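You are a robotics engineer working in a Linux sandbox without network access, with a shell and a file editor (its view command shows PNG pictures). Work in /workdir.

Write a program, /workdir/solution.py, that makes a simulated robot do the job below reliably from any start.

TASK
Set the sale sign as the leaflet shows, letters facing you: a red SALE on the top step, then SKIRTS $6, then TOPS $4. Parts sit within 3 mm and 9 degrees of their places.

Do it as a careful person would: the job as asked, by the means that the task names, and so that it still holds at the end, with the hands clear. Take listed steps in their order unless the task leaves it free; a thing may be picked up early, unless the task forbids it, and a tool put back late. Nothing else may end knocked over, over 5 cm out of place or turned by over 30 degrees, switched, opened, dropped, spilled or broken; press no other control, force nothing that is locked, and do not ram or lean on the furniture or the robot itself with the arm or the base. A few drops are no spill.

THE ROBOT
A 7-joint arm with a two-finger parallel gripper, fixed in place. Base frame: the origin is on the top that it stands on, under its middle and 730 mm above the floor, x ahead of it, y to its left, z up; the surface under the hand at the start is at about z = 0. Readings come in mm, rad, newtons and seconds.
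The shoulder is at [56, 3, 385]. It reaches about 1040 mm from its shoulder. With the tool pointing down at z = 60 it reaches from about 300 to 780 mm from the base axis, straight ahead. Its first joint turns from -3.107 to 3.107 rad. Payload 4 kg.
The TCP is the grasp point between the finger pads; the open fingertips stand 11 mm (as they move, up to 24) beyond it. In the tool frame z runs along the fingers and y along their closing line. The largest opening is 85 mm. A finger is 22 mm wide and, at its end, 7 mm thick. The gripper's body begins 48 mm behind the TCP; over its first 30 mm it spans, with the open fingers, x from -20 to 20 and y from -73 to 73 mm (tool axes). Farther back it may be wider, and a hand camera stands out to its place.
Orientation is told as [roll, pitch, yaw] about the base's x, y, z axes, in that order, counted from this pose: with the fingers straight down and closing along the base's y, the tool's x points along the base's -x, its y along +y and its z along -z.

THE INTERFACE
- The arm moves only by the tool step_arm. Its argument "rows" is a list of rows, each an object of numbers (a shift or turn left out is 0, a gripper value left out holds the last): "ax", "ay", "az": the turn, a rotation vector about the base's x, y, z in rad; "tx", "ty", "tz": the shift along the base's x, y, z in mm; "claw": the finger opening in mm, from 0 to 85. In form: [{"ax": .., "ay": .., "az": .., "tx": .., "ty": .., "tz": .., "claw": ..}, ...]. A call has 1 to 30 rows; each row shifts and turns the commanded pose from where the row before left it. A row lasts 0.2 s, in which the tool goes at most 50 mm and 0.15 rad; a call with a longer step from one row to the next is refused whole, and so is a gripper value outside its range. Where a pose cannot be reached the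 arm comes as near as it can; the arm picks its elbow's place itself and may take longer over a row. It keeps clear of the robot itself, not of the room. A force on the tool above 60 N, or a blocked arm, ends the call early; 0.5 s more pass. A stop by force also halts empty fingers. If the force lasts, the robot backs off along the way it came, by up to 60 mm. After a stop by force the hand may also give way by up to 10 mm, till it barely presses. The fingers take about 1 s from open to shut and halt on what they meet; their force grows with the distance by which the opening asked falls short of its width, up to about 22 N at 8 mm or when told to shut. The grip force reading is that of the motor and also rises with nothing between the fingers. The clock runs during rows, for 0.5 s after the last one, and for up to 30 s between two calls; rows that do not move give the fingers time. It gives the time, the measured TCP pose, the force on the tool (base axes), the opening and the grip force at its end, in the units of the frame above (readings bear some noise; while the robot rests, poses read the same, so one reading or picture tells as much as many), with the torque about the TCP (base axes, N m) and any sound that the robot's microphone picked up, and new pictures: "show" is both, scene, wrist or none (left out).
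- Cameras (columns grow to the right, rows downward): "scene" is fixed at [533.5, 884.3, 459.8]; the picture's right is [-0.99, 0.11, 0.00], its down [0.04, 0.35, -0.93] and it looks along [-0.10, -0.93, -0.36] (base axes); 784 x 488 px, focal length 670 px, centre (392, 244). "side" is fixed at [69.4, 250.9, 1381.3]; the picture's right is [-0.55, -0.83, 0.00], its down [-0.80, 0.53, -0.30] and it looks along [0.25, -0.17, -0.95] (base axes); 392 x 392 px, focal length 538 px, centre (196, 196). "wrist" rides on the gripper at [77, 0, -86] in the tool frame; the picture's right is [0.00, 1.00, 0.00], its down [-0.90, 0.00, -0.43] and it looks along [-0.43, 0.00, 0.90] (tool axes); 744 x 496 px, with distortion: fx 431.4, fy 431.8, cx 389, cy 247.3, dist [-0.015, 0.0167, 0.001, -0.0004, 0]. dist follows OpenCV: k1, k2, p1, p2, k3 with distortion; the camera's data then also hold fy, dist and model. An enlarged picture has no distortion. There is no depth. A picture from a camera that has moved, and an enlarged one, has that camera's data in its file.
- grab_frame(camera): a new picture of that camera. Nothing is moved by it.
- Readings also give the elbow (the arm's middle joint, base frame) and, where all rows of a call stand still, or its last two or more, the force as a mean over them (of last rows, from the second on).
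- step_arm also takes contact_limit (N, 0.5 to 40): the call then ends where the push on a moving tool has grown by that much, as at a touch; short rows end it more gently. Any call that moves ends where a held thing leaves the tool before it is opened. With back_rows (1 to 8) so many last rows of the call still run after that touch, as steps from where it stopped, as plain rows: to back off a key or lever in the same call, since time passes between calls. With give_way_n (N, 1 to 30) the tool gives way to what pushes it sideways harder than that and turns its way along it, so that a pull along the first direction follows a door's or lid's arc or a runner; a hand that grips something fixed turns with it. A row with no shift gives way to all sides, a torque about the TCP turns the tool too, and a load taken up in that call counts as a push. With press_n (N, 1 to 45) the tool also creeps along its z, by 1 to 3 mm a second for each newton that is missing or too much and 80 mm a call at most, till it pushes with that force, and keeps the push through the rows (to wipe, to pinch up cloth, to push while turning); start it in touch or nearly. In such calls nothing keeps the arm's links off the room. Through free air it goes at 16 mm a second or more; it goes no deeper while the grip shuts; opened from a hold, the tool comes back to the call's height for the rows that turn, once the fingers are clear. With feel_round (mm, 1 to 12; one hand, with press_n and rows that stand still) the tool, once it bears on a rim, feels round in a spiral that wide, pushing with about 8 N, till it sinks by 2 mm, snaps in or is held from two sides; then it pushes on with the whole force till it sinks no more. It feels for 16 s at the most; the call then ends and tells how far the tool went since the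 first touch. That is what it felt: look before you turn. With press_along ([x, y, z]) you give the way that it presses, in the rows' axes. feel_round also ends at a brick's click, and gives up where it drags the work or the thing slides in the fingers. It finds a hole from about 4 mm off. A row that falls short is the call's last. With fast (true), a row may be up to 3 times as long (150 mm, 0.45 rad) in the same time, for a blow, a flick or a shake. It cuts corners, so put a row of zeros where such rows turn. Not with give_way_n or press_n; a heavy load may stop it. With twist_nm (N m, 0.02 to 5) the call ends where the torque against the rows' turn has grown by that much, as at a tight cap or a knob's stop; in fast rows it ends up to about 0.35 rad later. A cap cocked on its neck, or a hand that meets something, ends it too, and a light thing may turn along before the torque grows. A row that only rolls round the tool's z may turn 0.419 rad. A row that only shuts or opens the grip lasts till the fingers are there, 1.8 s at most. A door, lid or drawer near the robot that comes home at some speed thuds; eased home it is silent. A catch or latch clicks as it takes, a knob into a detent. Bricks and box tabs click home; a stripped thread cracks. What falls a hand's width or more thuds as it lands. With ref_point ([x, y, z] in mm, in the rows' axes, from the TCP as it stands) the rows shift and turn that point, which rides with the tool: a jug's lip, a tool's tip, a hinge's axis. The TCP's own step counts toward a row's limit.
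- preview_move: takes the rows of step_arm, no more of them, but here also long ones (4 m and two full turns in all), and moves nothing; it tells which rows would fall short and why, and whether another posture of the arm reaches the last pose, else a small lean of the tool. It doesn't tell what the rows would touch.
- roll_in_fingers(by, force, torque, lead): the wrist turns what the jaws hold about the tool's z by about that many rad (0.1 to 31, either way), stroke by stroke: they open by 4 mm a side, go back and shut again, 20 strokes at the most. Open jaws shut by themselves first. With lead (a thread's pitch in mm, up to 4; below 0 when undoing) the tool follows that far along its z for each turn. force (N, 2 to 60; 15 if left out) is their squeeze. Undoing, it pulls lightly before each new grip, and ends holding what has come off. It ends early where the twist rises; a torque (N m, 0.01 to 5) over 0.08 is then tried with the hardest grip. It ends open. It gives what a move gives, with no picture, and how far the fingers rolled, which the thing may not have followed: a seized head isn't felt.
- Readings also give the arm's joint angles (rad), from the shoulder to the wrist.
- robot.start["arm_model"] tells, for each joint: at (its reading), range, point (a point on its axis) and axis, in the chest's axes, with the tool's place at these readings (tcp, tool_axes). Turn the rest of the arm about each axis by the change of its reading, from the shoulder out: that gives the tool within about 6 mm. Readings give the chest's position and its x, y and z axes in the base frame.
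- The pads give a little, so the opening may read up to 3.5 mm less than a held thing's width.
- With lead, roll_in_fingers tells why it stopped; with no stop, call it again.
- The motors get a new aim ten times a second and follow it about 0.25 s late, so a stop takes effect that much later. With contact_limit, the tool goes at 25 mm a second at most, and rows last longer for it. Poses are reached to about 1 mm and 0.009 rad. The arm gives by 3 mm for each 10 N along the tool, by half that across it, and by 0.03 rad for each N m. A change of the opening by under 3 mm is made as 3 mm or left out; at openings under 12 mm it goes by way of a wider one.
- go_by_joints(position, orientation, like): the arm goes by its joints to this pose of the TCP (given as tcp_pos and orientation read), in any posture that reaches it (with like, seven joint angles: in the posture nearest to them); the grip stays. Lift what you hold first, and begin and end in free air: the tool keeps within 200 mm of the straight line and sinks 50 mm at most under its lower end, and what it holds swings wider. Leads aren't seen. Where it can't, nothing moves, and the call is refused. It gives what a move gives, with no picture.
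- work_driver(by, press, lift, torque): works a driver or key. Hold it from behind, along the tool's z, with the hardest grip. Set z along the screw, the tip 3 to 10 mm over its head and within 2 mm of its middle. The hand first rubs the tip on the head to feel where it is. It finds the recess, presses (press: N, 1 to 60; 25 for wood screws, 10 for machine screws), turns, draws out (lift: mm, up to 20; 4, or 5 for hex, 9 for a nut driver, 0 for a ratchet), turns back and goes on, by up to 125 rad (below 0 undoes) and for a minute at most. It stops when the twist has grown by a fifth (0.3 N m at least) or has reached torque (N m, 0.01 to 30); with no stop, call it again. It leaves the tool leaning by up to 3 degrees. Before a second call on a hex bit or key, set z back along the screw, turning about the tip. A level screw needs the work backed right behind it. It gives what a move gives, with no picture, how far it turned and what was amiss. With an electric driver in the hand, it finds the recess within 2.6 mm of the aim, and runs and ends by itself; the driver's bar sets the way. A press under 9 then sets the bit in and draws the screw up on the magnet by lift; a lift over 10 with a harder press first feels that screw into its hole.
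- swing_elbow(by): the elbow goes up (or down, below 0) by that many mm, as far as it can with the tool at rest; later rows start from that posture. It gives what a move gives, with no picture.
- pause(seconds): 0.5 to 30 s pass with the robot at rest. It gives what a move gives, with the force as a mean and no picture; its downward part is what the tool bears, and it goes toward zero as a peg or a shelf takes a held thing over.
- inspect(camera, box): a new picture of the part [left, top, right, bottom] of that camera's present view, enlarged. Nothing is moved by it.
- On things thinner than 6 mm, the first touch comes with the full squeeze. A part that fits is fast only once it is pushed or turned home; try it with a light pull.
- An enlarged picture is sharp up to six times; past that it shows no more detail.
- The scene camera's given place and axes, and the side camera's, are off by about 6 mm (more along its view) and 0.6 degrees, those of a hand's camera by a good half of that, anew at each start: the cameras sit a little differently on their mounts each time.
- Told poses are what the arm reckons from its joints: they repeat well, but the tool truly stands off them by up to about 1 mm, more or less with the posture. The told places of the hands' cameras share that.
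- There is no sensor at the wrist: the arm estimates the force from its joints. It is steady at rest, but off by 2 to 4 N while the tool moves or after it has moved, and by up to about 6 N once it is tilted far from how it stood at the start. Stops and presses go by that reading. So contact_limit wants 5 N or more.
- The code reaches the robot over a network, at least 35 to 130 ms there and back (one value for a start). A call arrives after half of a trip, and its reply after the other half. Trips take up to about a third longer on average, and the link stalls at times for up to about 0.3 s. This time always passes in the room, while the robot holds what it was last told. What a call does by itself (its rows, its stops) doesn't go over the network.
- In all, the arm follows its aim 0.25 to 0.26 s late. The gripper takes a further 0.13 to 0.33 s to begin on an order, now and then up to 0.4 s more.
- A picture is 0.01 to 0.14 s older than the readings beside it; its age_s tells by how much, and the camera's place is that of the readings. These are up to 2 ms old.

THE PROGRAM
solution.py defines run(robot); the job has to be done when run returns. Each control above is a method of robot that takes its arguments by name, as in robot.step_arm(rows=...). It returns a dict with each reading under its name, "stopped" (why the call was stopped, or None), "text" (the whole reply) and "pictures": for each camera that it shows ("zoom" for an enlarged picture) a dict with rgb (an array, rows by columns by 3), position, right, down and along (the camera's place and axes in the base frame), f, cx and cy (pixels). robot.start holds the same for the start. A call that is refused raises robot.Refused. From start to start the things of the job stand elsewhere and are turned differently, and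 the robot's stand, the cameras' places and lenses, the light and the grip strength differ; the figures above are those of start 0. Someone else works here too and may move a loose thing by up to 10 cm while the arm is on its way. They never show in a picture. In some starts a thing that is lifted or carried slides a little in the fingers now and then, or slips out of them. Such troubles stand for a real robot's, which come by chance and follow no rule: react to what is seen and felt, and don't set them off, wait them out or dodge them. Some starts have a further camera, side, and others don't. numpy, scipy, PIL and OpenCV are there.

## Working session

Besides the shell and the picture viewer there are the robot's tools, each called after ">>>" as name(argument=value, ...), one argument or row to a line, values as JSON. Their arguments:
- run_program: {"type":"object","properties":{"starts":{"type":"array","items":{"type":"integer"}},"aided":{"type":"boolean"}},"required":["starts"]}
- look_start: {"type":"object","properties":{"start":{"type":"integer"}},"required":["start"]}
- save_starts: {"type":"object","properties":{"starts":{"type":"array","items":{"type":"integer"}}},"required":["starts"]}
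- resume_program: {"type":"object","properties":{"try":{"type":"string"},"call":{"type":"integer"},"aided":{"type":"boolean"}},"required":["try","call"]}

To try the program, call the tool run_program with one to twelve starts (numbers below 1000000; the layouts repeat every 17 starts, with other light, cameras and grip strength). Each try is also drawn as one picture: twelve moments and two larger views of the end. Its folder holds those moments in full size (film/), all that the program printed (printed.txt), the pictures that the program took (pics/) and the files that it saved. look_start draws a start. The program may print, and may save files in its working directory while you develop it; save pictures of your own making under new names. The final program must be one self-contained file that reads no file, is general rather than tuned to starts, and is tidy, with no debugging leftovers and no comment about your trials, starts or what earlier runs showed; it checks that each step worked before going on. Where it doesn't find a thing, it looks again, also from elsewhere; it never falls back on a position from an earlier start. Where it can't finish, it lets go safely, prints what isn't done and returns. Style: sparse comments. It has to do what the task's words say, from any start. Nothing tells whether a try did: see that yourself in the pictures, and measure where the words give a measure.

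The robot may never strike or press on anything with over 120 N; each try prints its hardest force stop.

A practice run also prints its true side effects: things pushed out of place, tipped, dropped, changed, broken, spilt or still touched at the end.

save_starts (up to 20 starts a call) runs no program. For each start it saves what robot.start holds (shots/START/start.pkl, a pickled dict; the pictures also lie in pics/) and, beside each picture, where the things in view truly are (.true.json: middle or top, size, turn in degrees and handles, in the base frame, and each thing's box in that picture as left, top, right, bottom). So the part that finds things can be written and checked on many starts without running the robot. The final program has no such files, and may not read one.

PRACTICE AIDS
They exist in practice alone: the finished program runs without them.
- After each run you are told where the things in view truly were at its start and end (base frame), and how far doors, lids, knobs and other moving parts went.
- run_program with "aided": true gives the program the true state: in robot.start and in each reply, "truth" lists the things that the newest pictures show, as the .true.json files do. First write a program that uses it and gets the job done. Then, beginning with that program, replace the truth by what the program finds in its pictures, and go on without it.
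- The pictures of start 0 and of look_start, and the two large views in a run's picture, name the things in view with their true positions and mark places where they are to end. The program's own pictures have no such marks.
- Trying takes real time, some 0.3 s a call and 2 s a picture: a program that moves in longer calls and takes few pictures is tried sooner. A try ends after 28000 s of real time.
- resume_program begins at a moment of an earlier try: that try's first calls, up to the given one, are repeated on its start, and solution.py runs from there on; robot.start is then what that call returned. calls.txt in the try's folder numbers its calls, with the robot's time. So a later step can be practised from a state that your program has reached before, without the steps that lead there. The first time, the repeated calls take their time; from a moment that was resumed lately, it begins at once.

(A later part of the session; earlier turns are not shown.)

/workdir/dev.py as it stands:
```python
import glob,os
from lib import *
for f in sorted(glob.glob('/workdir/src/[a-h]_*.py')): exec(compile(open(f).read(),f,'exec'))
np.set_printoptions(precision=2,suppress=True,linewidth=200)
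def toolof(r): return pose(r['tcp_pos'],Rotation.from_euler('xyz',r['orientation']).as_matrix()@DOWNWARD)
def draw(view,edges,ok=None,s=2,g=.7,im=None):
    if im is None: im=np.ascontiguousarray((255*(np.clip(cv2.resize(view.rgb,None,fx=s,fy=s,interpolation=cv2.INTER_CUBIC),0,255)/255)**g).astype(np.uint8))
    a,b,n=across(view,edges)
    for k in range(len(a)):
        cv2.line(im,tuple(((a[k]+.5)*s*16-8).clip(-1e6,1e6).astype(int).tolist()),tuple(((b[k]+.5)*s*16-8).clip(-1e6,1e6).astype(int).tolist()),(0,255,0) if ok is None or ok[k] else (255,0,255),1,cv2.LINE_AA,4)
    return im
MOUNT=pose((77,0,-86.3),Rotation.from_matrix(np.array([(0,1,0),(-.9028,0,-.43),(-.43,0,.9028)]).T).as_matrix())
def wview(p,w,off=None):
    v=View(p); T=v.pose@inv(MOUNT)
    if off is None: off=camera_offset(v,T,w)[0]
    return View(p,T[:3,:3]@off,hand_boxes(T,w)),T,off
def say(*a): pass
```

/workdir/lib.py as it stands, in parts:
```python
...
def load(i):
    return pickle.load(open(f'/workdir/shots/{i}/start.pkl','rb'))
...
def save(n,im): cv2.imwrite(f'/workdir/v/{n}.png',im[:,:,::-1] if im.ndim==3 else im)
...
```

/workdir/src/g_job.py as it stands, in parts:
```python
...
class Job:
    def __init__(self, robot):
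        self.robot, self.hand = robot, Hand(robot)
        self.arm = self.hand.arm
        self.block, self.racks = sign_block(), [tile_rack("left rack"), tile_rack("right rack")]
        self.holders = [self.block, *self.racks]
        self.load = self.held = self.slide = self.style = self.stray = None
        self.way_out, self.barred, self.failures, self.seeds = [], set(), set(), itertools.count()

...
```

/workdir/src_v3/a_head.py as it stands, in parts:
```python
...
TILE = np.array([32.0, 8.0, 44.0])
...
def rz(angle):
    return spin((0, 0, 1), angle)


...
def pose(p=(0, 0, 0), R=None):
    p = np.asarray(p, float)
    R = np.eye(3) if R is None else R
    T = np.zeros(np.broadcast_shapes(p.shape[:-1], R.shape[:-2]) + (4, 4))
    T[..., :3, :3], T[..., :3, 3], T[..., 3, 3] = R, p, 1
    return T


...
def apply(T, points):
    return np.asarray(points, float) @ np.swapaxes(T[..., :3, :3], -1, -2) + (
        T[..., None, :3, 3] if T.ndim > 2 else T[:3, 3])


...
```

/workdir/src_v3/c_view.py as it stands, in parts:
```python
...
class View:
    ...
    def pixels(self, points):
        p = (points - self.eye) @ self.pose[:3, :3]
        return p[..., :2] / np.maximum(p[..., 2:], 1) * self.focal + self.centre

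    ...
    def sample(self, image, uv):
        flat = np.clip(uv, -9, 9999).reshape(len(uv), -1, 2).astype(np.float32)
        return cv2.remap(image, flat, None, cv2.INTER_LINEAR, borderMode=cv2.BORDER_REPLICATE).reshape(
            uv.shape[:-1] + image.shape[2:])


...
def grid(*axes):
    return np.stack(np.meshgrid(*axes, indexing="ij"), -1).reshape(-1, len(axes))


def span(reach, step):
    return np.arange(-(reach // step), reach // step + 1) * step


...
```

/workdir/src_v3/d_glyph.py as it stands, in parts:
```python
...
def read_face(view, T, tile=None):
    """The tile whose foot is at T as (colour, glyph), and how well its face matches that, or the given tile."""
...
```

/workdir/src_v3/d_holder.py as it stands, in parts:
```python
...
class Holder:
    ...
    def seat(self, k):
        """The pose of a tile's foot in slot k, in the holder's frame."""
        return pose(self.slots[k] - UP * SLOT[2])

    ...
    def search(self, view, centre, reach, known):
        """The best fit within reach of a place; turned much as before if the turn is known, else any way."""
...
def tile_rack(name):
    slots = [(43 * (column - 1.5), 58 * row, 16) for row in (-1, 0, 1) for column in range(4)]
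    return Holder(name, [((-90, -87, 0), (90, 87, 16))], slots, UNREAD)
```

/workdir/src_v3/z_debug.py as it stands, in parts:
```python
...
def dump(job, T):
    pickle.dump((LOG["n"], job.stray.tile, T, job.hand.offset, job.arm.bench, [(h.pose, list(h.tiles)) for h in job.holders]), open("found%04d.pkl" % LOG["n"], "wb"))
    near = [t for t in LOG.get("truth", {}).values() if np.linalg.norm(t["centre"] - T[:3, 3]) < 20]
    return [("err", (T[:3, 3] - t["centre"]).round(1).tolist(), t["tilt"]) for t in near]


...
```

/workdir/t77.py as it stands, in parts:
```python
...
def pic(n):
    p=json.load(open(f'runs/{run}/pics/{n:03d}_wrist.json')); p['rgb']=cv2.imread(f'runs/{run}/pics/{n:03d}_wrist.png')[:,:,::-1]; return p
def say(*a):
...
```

>>> run_program(
  starts=[142,143,144,145,146,147,148,149,150,151,152,153],
)

```text
start 142: the program ran to its end; ended at 647 s after 372 calls; force stops 0; side effects: none; picture: runs/041_start142/film.png
truly, at the start (base frame, mm): sign block middle [373.0, 160.0, 28.0], turned -93.0 degrees; letter tile middle [277.0, -134.0, 27.0], turned -90.0 degrees; letter tile middle [335.0, -134.0, 27.0], turned -90.0 degrees; letter tile middle [335.0, -177.0, 27.0], turned -90.0 degrees; letter tile middle [393.0, -134.0, 27.0], turned -90.0 degrees; letter tile middle [389.0, 467.0, 27.0], turned -93.0 degrees; letter tile middle [333.0, 512.0, 27.0], turned -93.0 degrees; letter tile middle [391.0, 510.0, 27.0], turned -93.0 degrees; letter tile middle [271.0, 429.0, 27.0], turned -93.0 degrees; letter tile middle [277.0, -220.0, 27.0], turned -90.0 degrees; letter tile middle [269.0, 386.0, 27.0], turned -93.0 degrees; price tile middle [335.0, -91.0, 27.0], turned -90.0 degrees; price tile middle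 [327.0, 383.0, 27.0], turned -93.0 degrees; letter tile middle [387.0, 424.0, 27.0], turned -93.0 degrees; letter tile middle [277.0, -91.0, 27.0], turned -90.0 degrees; letter tile middle [393.0, -177.0, 27.0], turned -90.0 degrees
truly, at the end (base frame, mm): sign block middle [373.0, 160.0, 28.0], turned -93.0 degrees; letter tile middle [426.0, 213.0, 67.0], turned -92.0 degrees; letter tile middle [424.0, 176.0, 67.0], turned -93.0 degrees; letter tile middle [422.0, 139.0, 67.0], turned -92.0 degrees; letter tile middle [421.0, 102.0, 67.0], turned -93.0 degrees; letter tile middle [371.0, 121.0, 47.0], turned -92.0 degrees; letter tile middle [378.0, 269.0, 47.0], turned -93.0 degrees; letter tile middle [377.0, 232.0, 47.0], turned -92.0 degrees; letter tile middle [375.0, 195.0, 47.0], turned -93.0 degrees; letter tile middle [330.0, 308.0, 27.0], turned -93.0 degrees; letter tile middle [380.0, 305.0, 47.0], turned -93.0 degrees; price tile middle [317.0, 54.0, 27.0], turned -92.0 degrees; price tile middle [366.0, 14.0, 47.0], turned -92.0 degrees; letter tile middle [373.0, 158.0, 47.0], turned -93.0 degrees; letter tile middle [329.0, 272.0, 27.0], turned -93.0 degrees; letter tile middle [327.0, 234.0, 27.0], turned -92.0 degrees

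start 143: the program ran to its end; ended at 513 s after 321 calls; force stops 0; side effects: none; picture: runs/041_start143/film.png
truly, at the start (base frame, mm): sign block middle [417.0, -138.0, 28.0], turned -139.0 degrees; letter tile middle [133.0, -234.0, 27.0], turned -137.0 degrees; letter tile middle [173.0, -276.0, 27.0], turned -137.0 degrees; letter tile middle [142.0, -306.0, 27.0], turned -137.0 degrees; letter tile middle [213.0, -318.0, 27.0], turned -137.0 degrees; letter tile middle [643.0, 78.0, 27.0], turned -140.0 degrees; letter tile middle [639.0, 150.0, 27.0], turned -140.0 degrees; letter tile middle [676.0, 105.0, 27.0], turned -140.0 degrees; letter tile middle [536.0, 140.0, 27.0], turned -140.0 degrees; letter tile middle [71.0, -293.0, 27.0], turned -137.0 degrees; letter tile middle [503.0, 112.0, 27.0], turned -140.0 degrees; price tile middle [204.0, -247.0, 27.0], turned -137.0 degrees; price tile middle [540.0, 67.0, 27.0], turned -140.0 degrees; letter tile middle [610.0, 50.0, 27.0], turned -140.0 degrees; letter tile middle [165.0, -205.0, 27.0], turned -137.0 degrees; letter tile middle [181.0, -348.0, 27.0], turned -137.0 degrees
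truly, at the end (base frame, mm): sign block middle [417.0, -138.0, 28.0], turned -139.0 degrees; letter tile middle [492.0, -139.0, 67.0], turned -140.0 degrees; letter tile middle [463.0, -164.0, 67.0], turned -139.0 degrees; letter tile middle [435.0, -188.0, 67.0], turned -139.0 degrees; letter tile middle [408.0, -212.0, 67.0], turned -139.0 degrees; letter tile middle [388.0, -163.0, 47.0], turned -139.0 degrees; letter tile middle [500.0, -66.0, 47.0], turned -140.0 degrees; letter tile middle [471.0, -91.0, 47.0], turned -139.0 degrees; letter tile middle [443.0, -115.0, 47.0], turned -139.0 degrees; letter tile middle [495.0, -5.0, 27.0], turned -140.0 degrees; letter tile middle [528.0, -42.0, 47.0], turned -140.0 degrees; price tile middle [302.0, -171.0, 27.0], turned -139.0 degrees; price tile middle [306.0, -233.0, 47.0], turned -139.0 degrees; letter tile middle [416.0, -139.0, 47.0], turned -139.0 degrees; letter tile middle [467.0, -28.0, 27.0], turned -140.0 degrees; letter tile middle [438.0, -53.0, 27.0], turned -139.0 degrees

start 144: the program ran to its end; ended at 515 s after 318 calls; force stops 0; side effects: none; picture: runs/041_start144/film.png
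truly, at the start (base frame, mm): sign block middle [357.0, -152.0, 28.0], turned -137.0 degrees; letter tile middle [102.0, -290.0, 27.0], turned -135.0 degrees; letter tile middle [143.0, -331.0, 27.0], turned -135.0 degrees; letter tile middle [112.0, -362.0, 27.0], turned -135.0 degrees; letter tile middle [184.0, -372.0, 27.0], turned -135.0 degrees; letter tile middle [621.0, 53.0, 27.0], turned -137.0 degrees; letter tile middle [612.0, 125.0, 27.0], turned -137.0 degrees; letter tile middle [652.0, 83.0, 27.0], turned -137.0 degrees; letter tile middle [510.0, 109.0, 27.0], turned -137.0 degrees; letter tile middle [41.0, -351.0, 27.0], turned -135.0 degrees; letter tile middle [479.0, 80.0, 27.0], turned -137.0 degrees; price tile middle [173.0, -301.0, 27.0], turned -135.0 degrees; price tile middle [518.0, 37.0, 27.0], turned -137.0 degrees; letter tile middle [589.0, 24.0, 27.0], turned -137.0 degrees; letter tile middle [132.0, -260.0, 27.0], turned -135.0 degrees; letter tile middle [153.0, -403.0, 27.0], turned -135.0 degrees
truly, at the end (base frame, mm): sign block middle [357.0, -152.0, 28.0], turned -137.0 degrees; letter tile middle [430.0, -150.0, 67.0], turned -137.0 degrees; letter tile middle [404.0, -176.0, 67.0], turned -137.0 degrees; letter tile middle [377.0, -201.0, 67.0], turned -137.0 degrees; letter tile middle [350.0, -226.0, 67.0], turned -137.0 degrees; letter tile middle [327.0, -179.0, 47.0], turned -137.0 degrees; letter tile middle [436.0, -77.0, 47.0], turned -137.0 degrees; letter tile middle [408.0, -103.0, 47.0], turned -137.0 degrees; letter tile middle [381.0, -128.0, 47.0], turned -137.0 degrees; letter tile middle [428.0, -15.0, 27.0], turned -137.0 degrees; letter tile middle [463.0, -51.0, 47.0], turned -137.0 degrees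; price tile middle [242.0, -190.0, 27.0], turned -137.0 degrees; price tile middle [250.0, -252.0, 47.0], turned -137.0 degrees; letter tile middle [354.0, -153.0, 47.0], turned -136.0 degrees; letter tile middle [401.0, -41.0, 27.0], turned -137.0 degrees; letter tile middle [374.0, -66.0, 27.0], turned -137.0 degrees

start 145: the program ran to its end; ended at 691 s after 399 calls; force stops 0; side effects: none; picture: runs/041_start145/film.png
truly, at the start (base frame, mm): sign block middle [395.0, 158.0, 28.0], turned -94.0 degrees; letter tile middle [255.0, -133.0, 27.0], turned -89.0 degrees; letter tile middle [313.0, -132.0, 27.0], turned -89.0 degrees; letter tile middle [314.0, -175.0, 27.0], turned -89.0 degrees; letter tile middle [371.0, -131.0, 27.0], turned -89.0 degrees; letter tile middle [388.0, 476.0, 27.0], turned -90.0 degrees; letter tile middle [330.0, 518.0, 27.0], turned -90.0 degrees; letter tile middle [388.0, 519.0, 27.0], turned -90.0 degrees; letter tile middle [272.0, 432.0, 27.0], turned -90.0 degrees; letter tile middle [256.0, -219.0, 27.0], turned -89.0 degrees; letter tile middle [272.0, 389.0, 27.0], turned -90.0 degrees; price tile middle [312.0, -89.0, 27.0], turned -89.0 degrees; price tile middle [330.0, 389.0, 27.0], turned -90.0 degrees; letter tile middle [388.0, 433.0, 27.0], turned -90.0 degrees; letter tile middle [254.0, -90.0, 27.0], turned -89.0 degrees; letter tile middle [372.0, -174.0, 27.0], turned -89.0 degrees
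truly, at the end (base frame, mm): sign block middle [395.0, 158.0, 28.0], turned -94.0 degrees; letter tile middle [448.0, 209.0, 67.0], turned -94.0 degrees; letter tile middle [446.0, 172.0, 67.0], turned -94.0 degrees; letter tile middle [443.0, 136.0, 67.0], turned -94.0 degrees; letter tile middle [441.0, 99.0, 67.0], turned -94.0 degrees; letter tile middle [392.0, 119.0, 47.0], turned -94.0 degrees; letter tile middle [402.0, 266.0, 47.0], turned -94.0 degrees; letter tile middle [400.0, 229.0, 47.0], turned -94.0 degrees; letter tile middle [398.0, 193.0, 47.0], turned -94.0 degrees; letter tile middle [355.0, 307.0, 27.0], turned -94.0 degrees; letter tile middle [405.0, 303.0, 47.0], turned -94.0 degrees; price tile middle [337.0, 52.0, 27.0], turned -94.0 degrees; price tile middle [385.0, 13.0, 47.0], turned -94.0 degrees; letter tile middle [395.0, 155.0, 47.0], turned -94.0 degrees; letter tile middle [352.0, 270.0, 27.0], turned -94.0 degrees; letter tile middle [350.0, 233.0, 27.0], turned -94.0 degrees

start 146: the program ran to its end; ended at 1043 s after 494 calls; force stops 0; side effects: none; picture: runs/041_start146/film.png
truly, at the start (base frame, mm): sign block middle [435.0, -11.0, 28.0], turned -147.0 degrees; letter tile middle [172.0, -149.0, 27.0], turned -135.0 degrees; letter tile middle [213.0, -190.0, 27.0], turned -135.0 degrees; letter tile middle [183.0, -220.0, 27.0], turned -135.0 degrees; letter tile middle [254.0, -231.0, 27.0], turned -135.0 degrees; letter tile middle [685.0, 199.0, 27.0], turned -140.0 degrees; letter tile middle [680.0, 271.0, 27.0], turned -140.0 degrees; letter tile middle [718.0, 226.0, 27.0], turned -140.0 degrees; letter tile middle [577.0, 260.0, 27.0], turned -140.0 degrees; letter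 tile middle [111.0, -210.0, 27.0], turned -135.0 degrees; letter tile middle [544.0, 232.0, 27.0], turned -140.0 degrees; price tile middle [244.0, -159.0, 27.0], turned -135.0 degrees; price tile middle [582.0, 188.0, 27.0], turned -140.0 degrees; letter tile middle [652.0, 171.0, 27.0], turned -140.0 degrees; letter tile middle [203.0, -118.0, 27.0], turned -135.0 degrees; letter tile middle [224.0, -261.0, 27.0], turned -135.0 degrees
truly, at the end (base frame, mm): sign block middle [435.0, -11.0, 28.0], turned -147.0 degrees; letter tile middle [509.0, -22.0, 67.0], turned -146.0 degrees; letter tile middle [477.0, -43.0, 67.0], turned -146.0 degrees; letter tile middle [446.0, -64.0, 67.0], turned -146.0 degrees; letter tile middle [416.0, -84.0, 67.0], turned -146.0 degrees; letter tile middle [402.0, -33.0, 47.0], turned -146.0 degrees; letter tile middle [525.0, 49.0, 47.0], turned -146.0 degrees; letter tile middle [494.0, 28.0, 47.0], turned -146.0 degrees; letter tile middle [463.0, 8.0, 47.0], turned -146.0 degrees; letter tile middle [529.0, 110.0, 27.0], turned -146.0 degrees; letter tile middle [556.0, 69.0, 47.0], turned -146.0 degrees; price tile middle [316.0, -30.0, 27.0], turned -146.0 degrees; price tile middle [313.0, -91.0, 47.0], turned -146.0 degrees; letter tile middle [433.0, -12.0, 47.0], turned -146.0 degrees; letter tile middle [498.0, 90.0, 27.0], turned -146.0 degrees; letter tile middle [467.0, 70.0, 27.0], turned -147.0 degrees

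start 147: the program ran to its end; ended at 451 s after 271 calls; force stops 0; side effects: none; picture: runs/041_start147/film.png
truly, at the start (base frame, mm): sign block middle [431.0, -66.0, 28.0], turned -133.0 degrees; letter tile middle [158.0, -202.0, 27.0], turned -137.0 degrees; letter tile middle [197.0, -244.0, 27.0], turned -137.0 degrees; letter tile middle [166.0, -273.0, 27.0], turned -137.0 degrees; letter tile middle [237.0, -287.0, 27.0], turned -137.0 degrees; letter tile middle [682.0, 132.0, 27.0], turned -137.0 degrees; letter tile middle [673.0, 204.0, 27.0], turned -137.0 degrees; letter tile middle [713.0, 162.0, 27.0], turned -137.0 degrees; letter tile middle [571.0, 187.0, 27.0], turned -137.0 degrees; letter tile middle [95.0, -260.0, 27.0], turned -137.0 degrees; letter tile middle [540.0, 157.0, 27.0], turned -137.0 degrees; price tile middle [229.0, -215.0, 27.0], turned -137.0 degrees; price tile middle [580.0, 115.0, 27.0], turned -137.0 degrees; letter tile middle [651.0, 103.0, 27.0], turned -137.0 degrees; letter tile middle [190.0, -172.0, 27.0], turned -137.0 degrees; letter tile middle [205.0, -316.0, 27.0], turned -137.0 degrees
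truly, at the end (base frame, mm): sign block middle [431.0, -66.0, 28.0], turned -133.0 degrees; letter tile middle [505.0, -60.0, 67.0], turned -133.0 degrees; letter tile middle [480.0, -87.0, 67.0], turned -133.0 degrees; letter tile middle [455.0, -114.0, 67.0], turned -133.0 degrees; letter tile middle [430.0, -142.0, 67.0], turned -133.0 degrees; letter tile middle [404.0, -95.0, 47.0], turned -133.0 degrees; letter tile middle [506.0, 13.0, 47.0], turned -133.0 degrees; letter tile middle [480.0, -14.0, 47.0], turned -133.0 degrees; letter tile middle [455.0, -41.0, 47.0], turned -133.0 degrees; letter tile middle [495.0, 74.0, 27.0], turned -134.0 degrees; letter tile middle [531.0, 39.0, 47.0], turned -133.0 degrees; price tile middle [357.0, -146.0, 47.0], turned -133.0 degrees; price tile middle [580.0, 115.0, 27.0], turned -137.0 degrees; letter tile middle [430.0, -69.0, 47.0], turned -133.0 degrees; letter tile middle [470.0, 47.0, 27.0], turned -133.0 degrees; letter tile middle [444.0, 20.0, 27.0], turned -134.0 degrees
The yellow 6 cannot be set: there is no such tile in the racks
The yellow $ cannot be set: there is no such tile in the racks
Not done: yellow 6 on the middle step, yellow $ on the lowest step, yellow 4 on the lowest step

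start 148: the program ran to its end; ended at 580 s after 343 calls; force stops 0; side effects: none; picture: runs/041_start148/film.png
truly, at the start (base frame, mm): sign block middle [375.0, 146.0, 28.0], turned -80.0 degrees; letter tile middle [277.0, -134.0, 27.0], turned -90.0 degrees; letter tile middle [335.0, -134.0, 27.0], turned -90.0 degrees; letter tile middle [335.0, -177.0, 27.0], turned -90.0 degrees; letter tile middle [393.0, -134.0, 27.0], turned -90.0 degrees; letter tile middle [401.0, 461.0, 27.0], turned -94.0 degrees; letter tile middle [345.0, 508.0, 27.0], turned -94.0 degrees; letter tile middle [403.0, 504.0, 27.0], turned -94.0 degrees; letter tile middle [282.0, 425.0, 27.0], turned -94.0 degrees; letter tile middle [277.0, -220.0, 27.0], turned -90.0 degrees; letter tile middle [279.0, 383.0, 27.0], turned -94.0 degrees; price tile middle [335.0, -91.0, 27.0], turned -90.0 degrees; price tile middle [337.0, 379.0, 27.0], turned -94.0 degrees; letter tile middle [398.0, 418.0, 27.0], turned -94.0 degrees; letter tile middle [277.0, -91.0, 27.0], turned -90.0 degrees; letter tile middle [393.0, -177.0, 27.0], turned -90.0 degrees
truly, at the end (base frame, mm): sign block middle [376.0, 146.0, 28.0], turned -80.0 degrees; letter tile middle [416.0, 209.0, 67.0], turned -80.0 degrees; letter tile middle [423.0, 172.0, 67.0], turned -80.0 degrees; letter tile middle [429.0, 135.0, 67.0], turned -80.0 degrees; letter tile middle [434.0, 100.0, 67.0], turned -81.0 degrees; letter tile middle [383.0, 107.0, 47.0], turned -81.0 degrees; letter tile middle [357.0, 253.0, 47.0], turned -80.0 degrees; letter tile middle [364.0, 217.0, 47.0], turned -80.0 degrees; letter tile middle [371.0, 180.0, 47.0], turned -81.0 degrees; letter tile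 middle [302.0, 281.0, 27.0], turned -80.0 degrees; letter tile middle [352.0, 289.0, 47.0], turned -80.0 degrees; price tile middle [345.0, 29.0, 27.0], turned -81.0 degrees; price tile middle [401.0, 2.0, 47.0], turned -80.0 degrees; letter tile middle [377.0, 144.0, 47.0], turned -81.0 degrees; letter tile middle [308.0, 244.0, 27.0], turned -80.0 degrees; letter tile middle [315.0, 208.0, 27.0], turned -81.0 degrees

start 149: the program ran to its end; ended at 548 s after 338 calls; force stops 0; side effects: none; picture: runs/041_start149/film.png
truly, at the start (base frame, mm): sign block middle [357.0, -89.0, 28.0], turned -134.0 degrees; letter tile middle [98.0, -206.0, 27.0], turned -134.0 degrees; letter tile middle [139.0, -247.0, 27.0], turned -134.0 degrees; letter tile middle [109.0, -277.0, 27.0], turned -134.0 degrees; letter tile middle [181.0, -287.0, 27.0], turned -134.0 degrees; letter tile middle [620.0, 129.0, 27.0], turned -132.0 degrees; letter tile middle [606.0, 200.0, 27.0], turned -132.0 degrees; letter tile middle [649.0, 161.0, 27.0], turned -132.0 degrees; letter tile middle [505.0, 175.0, 27.0], turned -132.0 degrees; letter tile middle [38.0, -268.0, 27.0], turned -134.0 degrees; letter tile middle [477.0, 143.0, 27.0], turned -132.0 degrees; price tile middle [169.0, -216.0, 27.0], turned -134.0 degrees; price tile middle [520.0, 104.0, 27.0], turned -132.0 degrees; letter tile middle [592.0, 97.0, 27.0], turned -132.0 degrees; letter tile middle [128.0, -175.0, 27.0], turned -134.0 degrees; letter tile middle [151.0, -318.0, 27.0], turned -134.0 degrees
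truly, at the end (base frame, mm): sign block middle [357.0, -89.0, 28.0], turned -134.0 degrees; letter tile middle [431.0, -85.0, 67.0], turned -134.0 degrees; letter tile middle [406.0, -111.0, 67.0], turned -134.0 degrees; letter tile middle [379.0, -137.0, 67.0], turned -134.0 degrees; letter tile middle [354.0, -164.0, 67.0], turned -134.0 degrees; letter tile middle [330.0, -117.0, 47.0], turned -134.0 degrees; letter tile middle [433.0, -11.0, 47.0], turned -134.0 degrees; letter tile middle [407.0, -38.0, 47.0], turned -134.0 degrees; letter tile middle [381.0, -64.0, 47.0], turned -134.0 degrees; letter tile middle [424.0, 50.0, 27.0], turned -134.0 degrees; letter tile middle [460.0, 15.0, 47.0], turned -134.0 degrees; price tile middle [244.0, -132.0, 27.0], turned -134.0 degrees; price tile middle [255.0, -193.0, 47.0], turned -134.0 degrees; letter tile middle [355.0, -91.0, 47.0], turned -134.0 degrees; letter tile middle [397.0, 23.0, 27.0], turned -134.0 degrees; letter tile middle [371.0, -3.0, 27.0], turned -134.0 degrees

start 150: the program ran to its end; ended at 542 s after 329 calls; force stops 0; side effects: none; picture: runs/041_start150/film.png
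truly, at the start (base frame, mm): sign block middle [382.0, 140.0, 28.0], turned -99.0 degrees; letter tile middle [277.0, -134.0, 27.0], turned -90.0 degrees; letter tile middle [335.0, -134.0, 27.0], turned -90.0 degrees; letter tile middle [335.0, -177.0, 27.0], turned -90.0 degrees; letter tile middle [393.0, -134.0, 27.0], turned -90.0 degrees; letter tile middle [401.0, 471.0, 27.0], turned -94.0 degrees; letter tile middle [346.0, 518.0, 27.0], turned -94.0 degrees; letter tile middle [404.0, 514.0, 27.0], turned -94.0 degrees; letter tile middle [282.0, 436.0, 27.0], turned -94.0 degrees; letter tile middle [277.0, -220.0, 27.0], turned -90.0 degrees; letter tile middle [279.0, 393.0, 27.0], turned -94.0 degrees; price tile middle [335.0, -91.0, 27.0], turned -90.0 degrees; price tile middle [337.0, 389.0, 27.0], turned -94.0 degrees; letter tile middle [398.0, 428.0, 27.0], turned -94.0 degrees; letter tile middle [277.0, -91.0, 27.0], turned -90.0 degrees; letter tile middle [393.0, -177.0, 27.0], turned -90.0 degrees
truly, at the end (base frame, mm): sign block middle [382.0, 140.0, 28.0], turned -99.0 degrees; letter tile middle [440.0, 187.0, 67.0], turned -99.0 degrees; letter tile middle [434.0, 151.0, 67.0], turned -99.0 degrees; letter tile middle [429.0, 113.0, 67.0], turned -99.0 degrees; letter tile middle [423.0, 77.0, 67.0], turned -99.0 degrees; letter tile middle [376.0, 101.0, 47.0], turned -99.0 degrees; letter tile middle [399.0, 247.0, 47.0], turned -99.0 degrees; letter tile middle [393.0, 211.0, 47.0], turned -99.0 degrees; letter tile middle [388.0, 174.0, 47.0], turned -99.0 degrees; letter tile middle [355.0, 291.0, 27.0], turned -99.0 degrees; letter tile middle [404.0, 284.0, 47.0], turned -99.0 degrees; price tile middle [317.0,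 40.0, 27.0], turned -99.0 degrees; price tile middle [360.0, -5.0, 47.0], turned -99.0 degrees; letter tile middle [382.0, 137.0, 47.0], turned -99.0 degrees; letter tile middle [349.0, 255.0, 27.0], turned -99.0 degrees; letter tile middle [344.0, 219.0, 27.0], turned -99.0 degrees

start 151: the program ran to its end; ended at 497 s after 320 calls; force stops 0; side effects: none; picture: runs/041_start151/film.png
truly, at the start (base frame, mm): sign block middle [383.0, -114.0, 28.0], turned -128.0 degrees; letter tile middle [137.0, -255.0, 27.0], turned -135.0 degrees; letter tile middle [178.0, -296.0, 27.0], turned -135.0 degrees; letter tile middle [147.0, -326.0, 27.0], turned -135.0 degrees; letter tile middle [219.0, -337.0, 27.0], turned -135.0 degrees; letter tile middle [643.0, 87.0, 27.0], turned -135.0 degrees; letter tile middle [633.0, 159.0, 27.0], turned -135.0 degrees; letter tile middle [674.0, 118.0, 27.0], turned -135.0 degrees; letter tile middle [531.0, 139.0, 27.0], turned -135.0 degrees; letter tile middle [76.0, -316.0, 27.0], turned -135.0 degrees; letter tile middle [500.0, 109.0, 27.0], turned -135.0 degrees; price tile middle [208.0, -266.0, 27.0], turned -135.0 degrees; price tile middle [541.0, 68.0, 27.0], turned -135.0 degrees; letter tile middle [613.0, 57.0, 27.0], turned -135.0 degrees; letter tile middle [167.0, -225.0, 27.0], turned -135.0 degrees; letter tile middle [188.0, -367.0, 27.0], turned -135.0 degrees
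truly, at the end (base frame, mm): sign block middle [383.0, -114.0, 28.0], turned -128.0 degrees; letter tile middle [457.0, -102.0, 67.0], turned -128.0 degrees; letter tile middle [434.0, -131.0, 67.0], turned -128.0 degrees; letter tile middle [411.0, -160.0, 67.0], turned -128.0 degrees; letter tile middle [388.0, -188.0, 67.0], turned -128.0 degrees; letter tile middle [359.0, -145.0, 47.0], turned -128.0 degrees; letter tile middle [451.0, -29.0, 47.0], turned -128.0 degrees; letter tile middle [428.0, -58.0, 47.0], turned -128.0 degrees; letter tile middle [405.0, -86.0, 47.0], turned -128.0 degrees; letter tile middle [435.0, 31.0, 27.0], turned -128.0 degrees; letter tile middle [474.0, 0.0, 47.0], turned -128.0 degrees; price tile middle [277.0, -168.0, 27.0], turned -128.0 degrees; price tile middle [293.0, -229.0, 47.0], turned -128.0 degrees; letter tile middle [382.0, -117.0, 47.0], turned -128.0 degrees; letter tile middle [411.0, 2.0, 27.0], turned -128.0 degrees; letter tile middle [388.0, -27.0, 27.0], turned -128.0 degrees

start 152: the program ran to its end; ended at 531 s after 332 calls; force stops 0; side effects: none; picture: runs/041_start152/film.png
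truly, at the start (base frame, mm): sign block middle [386.0, 129.0, 28.0], turned -90.0 degrees; letter tile middle [277.0, -134.0, 27.0], turned -90.0 degrees; letter tile middle [335.0, -134.0, 27.0], turned -90.0 degrees; letter tile middle [335.0, -177.0, 27.0], turned -90.0 degrees; letter tile middle [393.0, -134.0, 27.0], turned -90.0 degrees; letter tile middle [391.0, 467.0, 27.0], turned -95.0 degrees; letter tile middle [337.0, 514.0, 27.0], turned -95.0 degrees; letter tile middle [394.0, 509.0, 27.0], turned -95.0 degrees; letter tile middle [272.0, 433.0, 27.0], turned -95.0 degrees; letter tile middle [277.0, -220.0, 27.0], turned -90.0 degrees; letter tile middle [268.0, 390.0, 27.0], turned -95.0 degrees; price tile middle [335.0, -91.0, 27.0], turned -90.0 degrees; price tile middle [326.0, 386.0, 27.0], turned -95.0 degrees; letter tile middle [388.0, 424.0, 27.0], turned -95.0 degrees; letter tile middle [277.0, -91.0, 27.0], turned -90.0 degrees; letter tile middle [393.0, -177.0, 27.0], turned -90.0 degrees
truly, at the end (base frame, mm): sign block middle [386.0, 129.0, 28.0], turned -90.0 degrees; letter tile middle [436.0, 184.0, 67.0], turned -90.0 degrees; letter tile middle [436.0, 147.0, 67.0], turned -90.0 degrees; letter tile middle [435.0, 110.0, 67.0], turned -90.0 degrees; letter tile middle [435.0, 73.0, 67.0], turned -90.0 degrees; letter tile middle [386.0, 91.0, 47.0], turned -90.0 degrees; letter tile middle [386.0, 238.0, 47.0], turned -90.0 degrees; letter tile middle [386.0, 201.0, 47.0], turned -90.0 degrees; letter tile middle [386.0, 164.0, 47.0], turned -90.0 degrees; letter tile middle [335.0, 275.0, 27.0], turned -90.0 degrees; letter tile middle [386.0, 275.0, 47.0], turned -90.0 degrees; price tile middle [336.0, 21.0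, 27.0], turned -90.0 degrees; price tile middle [386.0, -17.0, 47.0], turned -90.0 degrees; letter tile middle [385.0, 127.0, 47.0], turned -90.0 degrees; letter tile middle [336.0, 238.0, 27.0], turned -90.0 degrees; letter tile middle [336.0, 201.0, 27.0], turned -90.0 degrees

start 153: the program ran to its end; ended at 734 s after 421 calls; force stops 0; side effects: none; picture: runs/041_start153/film.png
truly, at the start (base frame, mm): sign block middle [366.0, 34.0, 28.0], turned -141.0 degrees; letter tile middle [172.0, -149.0, 27.0], turned -135.0 degrees; letter tile middle [213.0, -190.0, 27.0], turned -135.0 degrees; letter tile middle [183.0, -220.0, 27.0], turned -135.0 degrees; letter tile middle [254.0, -231.0, 27.0], turned -135.0 degrees; letter tile middle [679.0, 197.0, 27.0], turned -134.0 degrees; letter tile middle [667.0, 268.0, 27.0], turned -134.0 degrees; letter tile middle [709.0, 228.0, 27.0], turned -134.0 degrees; letter tile middle [566.0, 247.0, 27.0], turned -134.0 degrees; letter tile middle [111.0, -210.0, 27.0], turned -135.0 degrees; letter tile middle [536.0, 216.0, 27.0], turned -134.0 degrees; price tile middle [244.0, -159.0, 27.0], turned -135.0 degrees; price tile middle [578.0, 176.0, 27.0], turned -134.0 degrees; letter tile middle [649.0, 166.0, 27.0], turned -134.0 degrees; letter tile middle [203.0, -118.0, 27.0], turned -135.0 degrees; letter tile middle [224.0, -261.0, 27.0], turned -135.0 degrees
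truly, at the end (base frame, mm): sign block middle [366.0, 34.0, 28.0], turned -141.0 degrees; letter tile middle [441.0, 30.0, 67.0], turned -141.0 degrees; letter tile middle [412.0, 7.0, 67.0], turned -141.0 degrees; letter tile middle [383.0, -16.0, 67.0], turned -141.0 degrees; letter tile middle [354.0, -40.0, 67.0], turned -141.0 degrees; letter tile middle [336.0, 9.0, 47.0], turned -141.0 degrees; letter tile middle [451.0, 103.0, 47.0], turned -141.0 degrees; letter tile middle [422.0, 79.0, 47.0], turned -141.0 degrees; letter tile middle [393.0, 56.0, 47.0], turned -141.0 degrees; letter tile middle [448.0, 164.0, 27.0], turned -141.0 degrees; letter tile middle [479.0, 126.0, 47.0], turned -141.0 degrees; price tile middle [250.0, 3.0, 27.0], turned -141.0 degrees; price tile middle [253.0, -58.0, 47.0], turned -141.0 degrees; letter tile middle [364.0, 32.0, 47.0], turned -141.0 degrees; letter tile middle [420.0, 142.0, 27.0], turned -141.0 degrees; letter tile middle [390.0, 118.0, 27.0], turned -141.0 degrees
```

```bash
cd /workdir && ls runs/041_start147/pics | grep -v json | head -9 | tr '\n' ' '; cat > t78.py <<'E'
from dev import *
import sys
run='041_start147'
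def pic(n):
    p=json.load(open(f'runs/{run}/pics/{n:03d}_wrist.json')); p['rgb']=cv2.imread(f'runs/{run}/pics/{n:03d}_wrist.png')[:,:,::-1]; return p
ns=[int(f.split('/')[-1][:3]) for f in sorted(glob.glob(f'runs/{run}/pics/*wrist.png'))][:5]
print(ns)
off=wview(pic(ns[1]),85)[2]
save('a',np.vstack([np.hstack([pic(n)['rgb'] for n in ns[k:k+2]]) for k in (1,3)]))
rack=tile_rack('left rack'); R=rz(np.radians(-137)); rack.pose=pose(np.array([580,115,0])-R@rack.slots[7]*(1,1,0),R)
v=wview(pic(ns[2]),24,off)[0]
T,share=rack.search(v,rack.pose[:3,3],140,False); print(share)
for k in range(12):
    S=T@rack.seat(k)
    print(k,read_face(v,S),np.median(v.sample(v.tone,v.pixels(apply(S,grid(span(10,2),span(2,1),[TILE[2]])))[None])[0],0),np.median(v.sample(v.rgb,v.pixels(apply(S,grid(span(10,2),span(2,1),[TILE[2]])))[None])[0],0))
E
python t78.py
```

```text
000_scene.png 000_side.png 000_wrist.png 002_wrist.png 006_wrist.png 016_wrist.png 022_wrist.png 028_wrist.png 029_wrist.png [0, 2, 6, 16, 22]
0.927536231884058
0 (('white', 'C'), np.float32(0.9531595)) [ 0.06 -0.01 -0.05] [254.84 245.34 240.68]
1 (('white', '$'), np.float32(0.94930255)) [ 0.06 -0.01  0.33] [254.86 245.69 162.09]
2 (('white', 'R'), np.float32(0.95519066)) [ 0.06 -0.01 -0.05] [254.93 246.72 242.05]
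3 (('white', 'S'), np.float32(0.9589591)) [ 0.06 -0.01 -0.05] [254.9  247.24 242.77]
4 (('white', 'K'), np.float32(0.9695984)) [ 0.06 -0.01 -0.05] [254.97 245.24 240.56]
5 (('white', '5'), np.float32(0.944964)) [ 0.05 -0.    0.41] [254.68 244.7  149.96]
6 (('white', 'N'), np.float32(0.9483387)) [ 0.06 -0.01 -0.05] [254.92 246.74 242.39]
7 (('white', '6'), np.float32(0.9364115)) [ 0.06 -0.02  0.37] [255.   247.48 158.88]
8 (('white', 'I'), np.float32(0.95010465)) [ 0.05 -0.01 -0.05] [254.55 245.21 240.5 ]
9 (('white', 'S'), np.float32(0.9706506)) [ 0.06 -0.01 -0.05] [254.64 246.17 241.44]
10 (('white', 'T'), np.float32(0.9664419)) [ 0.06 -0.01 -0.05] [254.66 247.27 242.75]
11 (('white', 'K'), np.float32(0.050632622)) [-0.33  0.03  0.06] [178.49 165.64 144.98]
```

View /workdir/v/a.png

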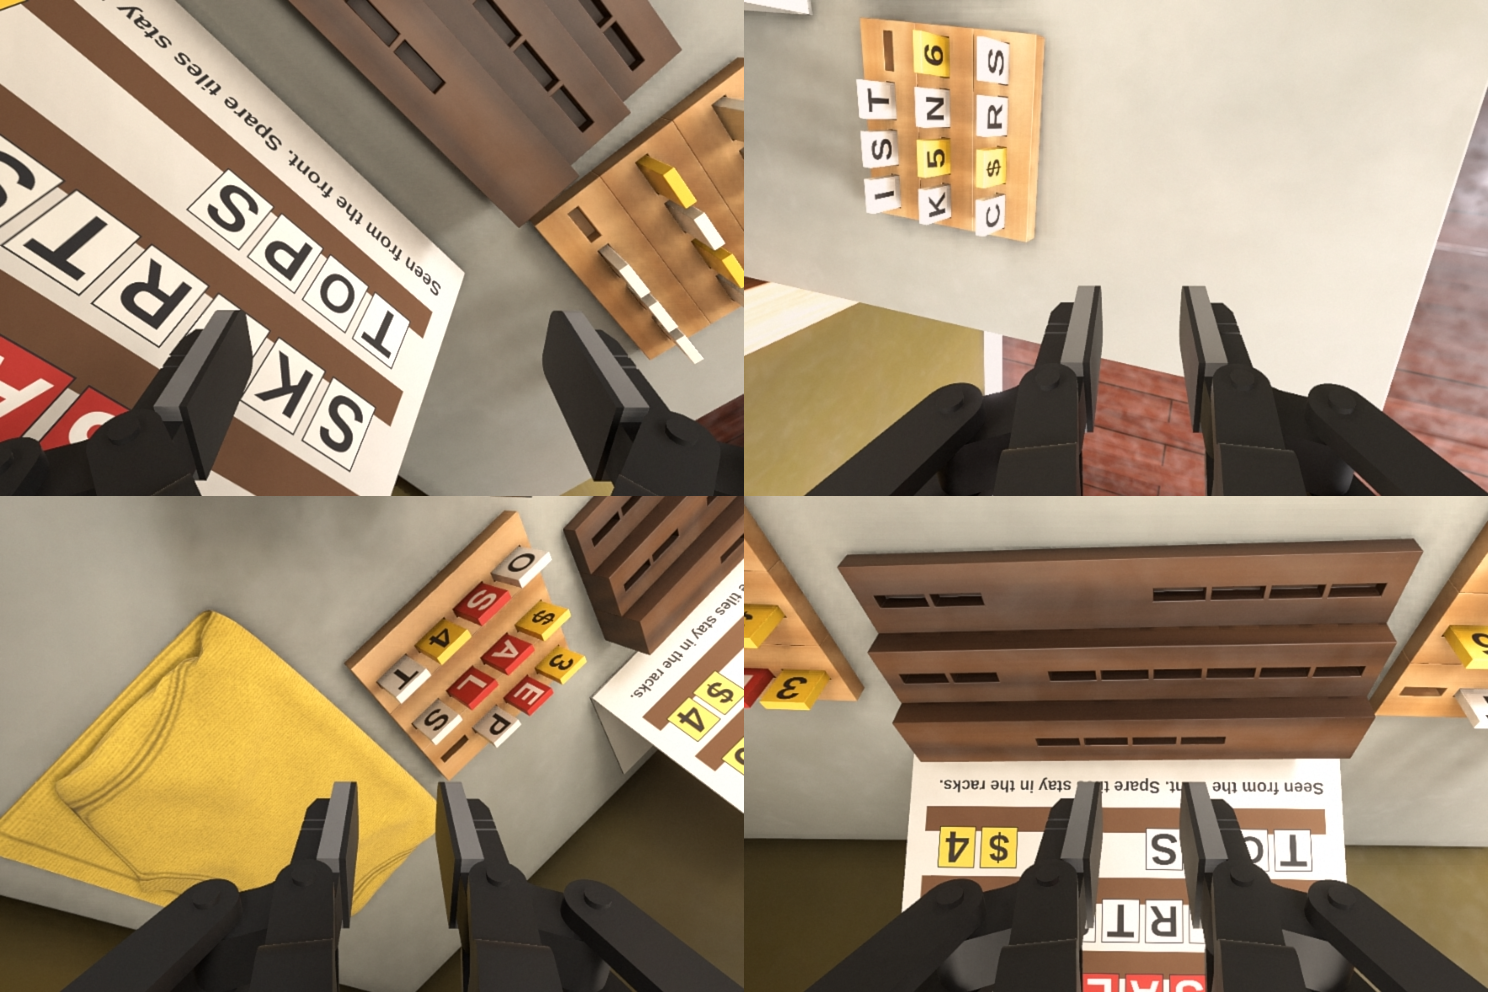

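```bash
cd /workdir && cat > t79.py <<'E'
from dev import *
LAYOUT=[['wC','y$','wR','wS','wK','y5','wN','y6','wI','wS','wT',None],['wO','rS','y4','wT','y$','rA','rL','wS','y3','rE','wP',None]]
out=[]
for run in sorted(glob.glob('runs/0*')):
    if int(run[5:8]) not in (11,15,19,23,24,25,38,39,41): continue
    fs=sorted(glob.glob(run+'/pics/*wrist.png'))[:7]
    if len(fs)<5: continue
    def pic(f):
        p=json.load(open(f[:-3]+'json')); p['rgb']=cv2.imread(f)[:,:,::-1]; return p
    got=set()
    for f in fs[2:]:
        if len(got)==2: break
        v=wview(pic(f),24,np.zeros(3))[0]
        d=v.pose[:3,:3]@(0,-.2,1); c=v.eye-d*v.eye[2]/d[2]
        rack=tile_rack('left rack'); rack.pose=pose(c,rz(np.radians(-112)))
        T,share=rack.search(v,c,200,True)
        if share<0.55: continue
        reads=[read_face(v,T@rack.seat(k)) for k in range(11)]
        for j,L in enumerate(LAYOUT):
            if j not in got and sum(r[0][1]==l[1] and r[1]>0.72 for r,l in zip(reads,L))>=7:
                got.add(j); out.append((run,f,j,T))
    print(run,got,flush=True)
pickle.dump(out,open('/tmp/racks.pkl','wb'))
E
time python t79.py | awk '{printf "%s ", $0}' | sed 's#runs/##g'
```

```text
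011_start17 {1} 011_start18 {1} 011_start21 {1} 011_start22 {1} 011_start23 {1} 011_start24 {1} 011_start25 {1} 011_start26 {1} 011_start27 {1} 011_start28 {1} 011_start29 {1} 011_start30 {1} 015_start42 {1} 015_start43 {1} 015_start53 {1} 015_start55 {1} 015_start61 {1} 015_start63 {1} 019_start100 {0, 1} 019_start101 {0, 1} 019_start102 {0, 1} 019_start103 {0, 1} 019_start104 {0, 1} 019_start105 {0, 1} 019_start106 {0, 1} 019_start107 {0, 1} 019_start108 {0, 1} 019_start109 {0, 1} 023_start70 {0, 1} 023_start71 {0, 1} 023_start72 {0} 023_start73 set() 023_start74 {0, 1} 023_start75 {0, 1} 023_start76 set() 023_start77 set() 023_start78 {0, 1} 023_start79 set() 024_start72 set() 024_start73 {0, 1} 024_start76 {0} 024_start86 {0, 1} 025_start110 {0, 1} 025_start111 {0, 1} 025_start112 {0, 1} 025_start113 {0, 1} 025_start114 {0, 1} 025_start115 {0, 1} 025_start116 {0, 1} 025_start117 {0, 1} 025_start118 {0, 1} 025_start119 {0, 1} 025_start120 {0} 025_start121 {0, 1} 038_start113 {0, 1} 038_start120 {0, 1} 038_start284 {0, 1} 039_start130 {0, 1} 039_start131 {1} 039_start132 {0, 1} 039_start133 {0, 1} 039_start134 {0, 1} 039_start135 {0, 1} 039_start136 {0, 1} 039_start137 {0, 1} 039_start138 {0, 1} 039_start139 {0, 1} 039_start140 {0, 1} 039_start141 {0, 1} 041_start142 {0, 1} 041_start143 {0, 1} 041_start144 {0, 1} 041_start145 {0, 1} 041_start146 {0, 1} 041_start147 {0, 1} 041_start148 {0, 1} 041_start149 {0, 1} 041_start150 {0, 1} 041_start151 {0, 1} 041_start152 {0, 1} 041_start153 {0, 1} 
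real	1m40.598s
user	1m38.508s
sys	0m3.151s
```

```bash
cd /workdir && cat > t80.py <<'E'
from dev import *
LAYOUT=[['wC','y$','wR','wS','wK','y5','wN','y6','wI','wS','wT',None],['wO','rS','y4','wT','y$','rA','rL','wS','y3','rE','wP',None]]
def pic(f):
    p=json.load(open(f[:-3]+'json')); p['rgb']=cv2.imread(f)[:,:,::-1]; return p
R={c:[] for c in 'wyr'}
for run,f,j,T in pickle.load(open('/tmp/racks.pkl','rb')):
    v=wview(pic(f),24,np.zeros(3))[0]; rack=tile_rack('x')
    for k,l in enumerate(LAYOUT[j][:11]):
        S=T@rack.seat(k)
        if read_face(v,S,({'w':'white','y':'yellow','r':'red'}[l[0]],l[1]))[1]<0.72: continue
        top=np.median(v.sample(v.tone,v.pixels(apply(S,grid(span(10,2),span(2,1),[TILE[2]])))[None])[0],0)
        face=np.median(v.sample(v.tone,v.pixels(apply(S,grid((-13,-12,12,13),[-4],span(10,2)+30)))[None])[0],0)
        R[l[0]].append((*top,*face,run))
for c in R:
    X=np.array([r[:6] for r in R[c]]); print(c,len(X)); print(np.percentile(X,[0,0.5,2,50,98,99.5,100],axis=0))
    m=np.maximum(X[:,:3],X[:,3:]); print(' max',np.percentile(m,[0,1,99,100],axis=0).T[1:])
    m=(X[:,:3]+X[:,3:])/2; print(' mean',np.percentile(m,[0,1,99,100],axis=0).T[1:])
for r in sorted(R['y'],key=lambda r:r[2])[:14]: print(np.array(r[:6]),r[6])
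for r in sorted(R['w'],key=lambda r:-r[5])[:6]: print(np.array(r[:6]),r[6])
for r in sorted(R['r'],key=lambda r:r[1])[:6]: print(np.array(r[:6]),r[6])
E
python t80.py
```

```text
w 745
[[-0.05 -0.09 -0.15 -0.74 -0.05 -0.13]
 [ 0.05 -0.08 -0.14 -0.54 -0.05 -0.12]
 [ 0.09 -0.05 -0.09 -0.34 -0.05 -0.07]
 [ 0.35  0.   -0.01  0.14  0.04  0.  ]
 [ 0.61  0.05  0.04  0.5   0.15  0.14]
 [ 0.74  0.07  0.09  0.53  0.17  0.16]
 [ 0.8   0.08  0.11  0.82  0.18  0.23]]
 max [[-0.05 -0.05  0.16  0.18]
 [-0.11 -0.06  0.15  0.23]]
 mean [[-0.05 -0.05  0.09  0.11]
 [-0.11 -0.07  0.09  0.12]]
y 389
[[-0.24 -0.05  0.33 -0.97 -0.05  0.1 ]
 [-0.09 -0.05  0.4  -0.72 -0.04  0.16]
 [ 0.02 -0.02  0.54 -0.53 -0.02  0.36]
 [ 0.23  0.15  0.94 -0.08  0.24  1.21]
 [ 0.57  0.23  1.15  0.39  0.35  1.42]
 [ 0.69  0.26  1.21  0.52  0.36  1.45]
 [ 0.74  0.28  1.25  0.81  0.37  1.55]]
 max [[-0.02 -0.01  0.35  0.37]
 [ 0.33  0.57  1.45  1.55]]
 mean [[-0.02 -0.01  0.28  0.31]
 [ 0.33  0.49  1.27  1.37]]
r 290
[[-1.22  0.85  0.01 -2.02  1.05  0.03]
 [-1.19  0.87  0.01 -1.84  1.09  0.04]
 [-1.14  0.9   0.03 -1.81  1.12  0.09]
 [-0.8   1.05  0.08 -1.45  1.23  0.25]
 [-0.47  1.17  0.15 -1.01  1.33  0.35]
 [-0.3   1.2   0.18 -0.73  1.4   0.38]
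 [-0.18  1.22  0.18 -0.4   1.46  0.41]]
 max [[1.07 1.11 1.33 1.46]
 [0.08 0.1  0.36 0.41]]
 mean [[1.   1.03 1.24 1.31]
 [0.06 0.08 0.24 0.26]]
[ 0.06 -0.01  0.33  0.06 -0.01  0.33] runs/041_start147
[ 0.06 -0.02  0.37  0.01  0.04  0.67] runs/041_start147
[ 0.05 -0.    0.41  0.04  0.01  0.51] runs/041_start147
[ 0.09 -0.02  0.48  0.09 -0.02  0.34] runs/038_start284
[0.17 0.01 0.49 0.16 0.02 0.57] runs/019_start103
[ 0.09 -0.02  0.52  0.09 -0.02  0.72] runs/038_start284
[0.15 0.02 0.53 0.05 0.11 0.87] runs/019_start103
[ 0.17  0.    0.53 -0.06  0.19  1.06] runs/041_start146
[ 0.13 -0.01  0.54  0.14 -0.01  0.47] runs/019_start107
[ 0.09 -0.02  0.54  0.09 -0.02  0.59] runs/038_start284
[0.21 0.02 0.54 0.01 0.18 1.08] runs/041_start142
[0.16 0.02 0.55 0.11 0.07 0.73] runs/019_start103
[ 0.15  0.01  0.55 -0.04  0.17  1.  ] runs/041_start146
[0.21 0.03 0.57 0.13 0.11 0.84] runs/041_start142
[ 0.74 -0.06 -0.04 -0.12  0.18  0.23] runs/015_start61
[ 0.74 -0.05 -0.02  0.05  0.18  0.22] runs/015_start61
[ 0.32  0.01  0.01 -0.49  0.16  0.2 ] runs/039_start136
[ 0.53  0.01  0.01 -0.1   0.17  0.17] runs/041_start146
[ 0.54  0.02  0.03 -0.08  0.16  0.16] runs/011_start17
[ 0.31  0.02  0.02 -0.33  0.15  0.16] runs/039_start136
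[-0.38  0.85  0.01 -1.34  1.18  0.22] runs/015_start55
[-0.18  0.86  0.08 -1.02  1.14  0.3 ] runs/015_start61
[-0.47  0.88  0.03 -1.34  1.19  0.25] runs/041_start145
[-0.89  0.89  0.09 -1.45  1.22  0.11] runs/011_start22
[-0.53  0.89  0.01 -1.36  1.21  0.24] runs/025_start118
[-0.48  0.89  0.02 -1.43  1.16  0.28] runs/019_start109
```

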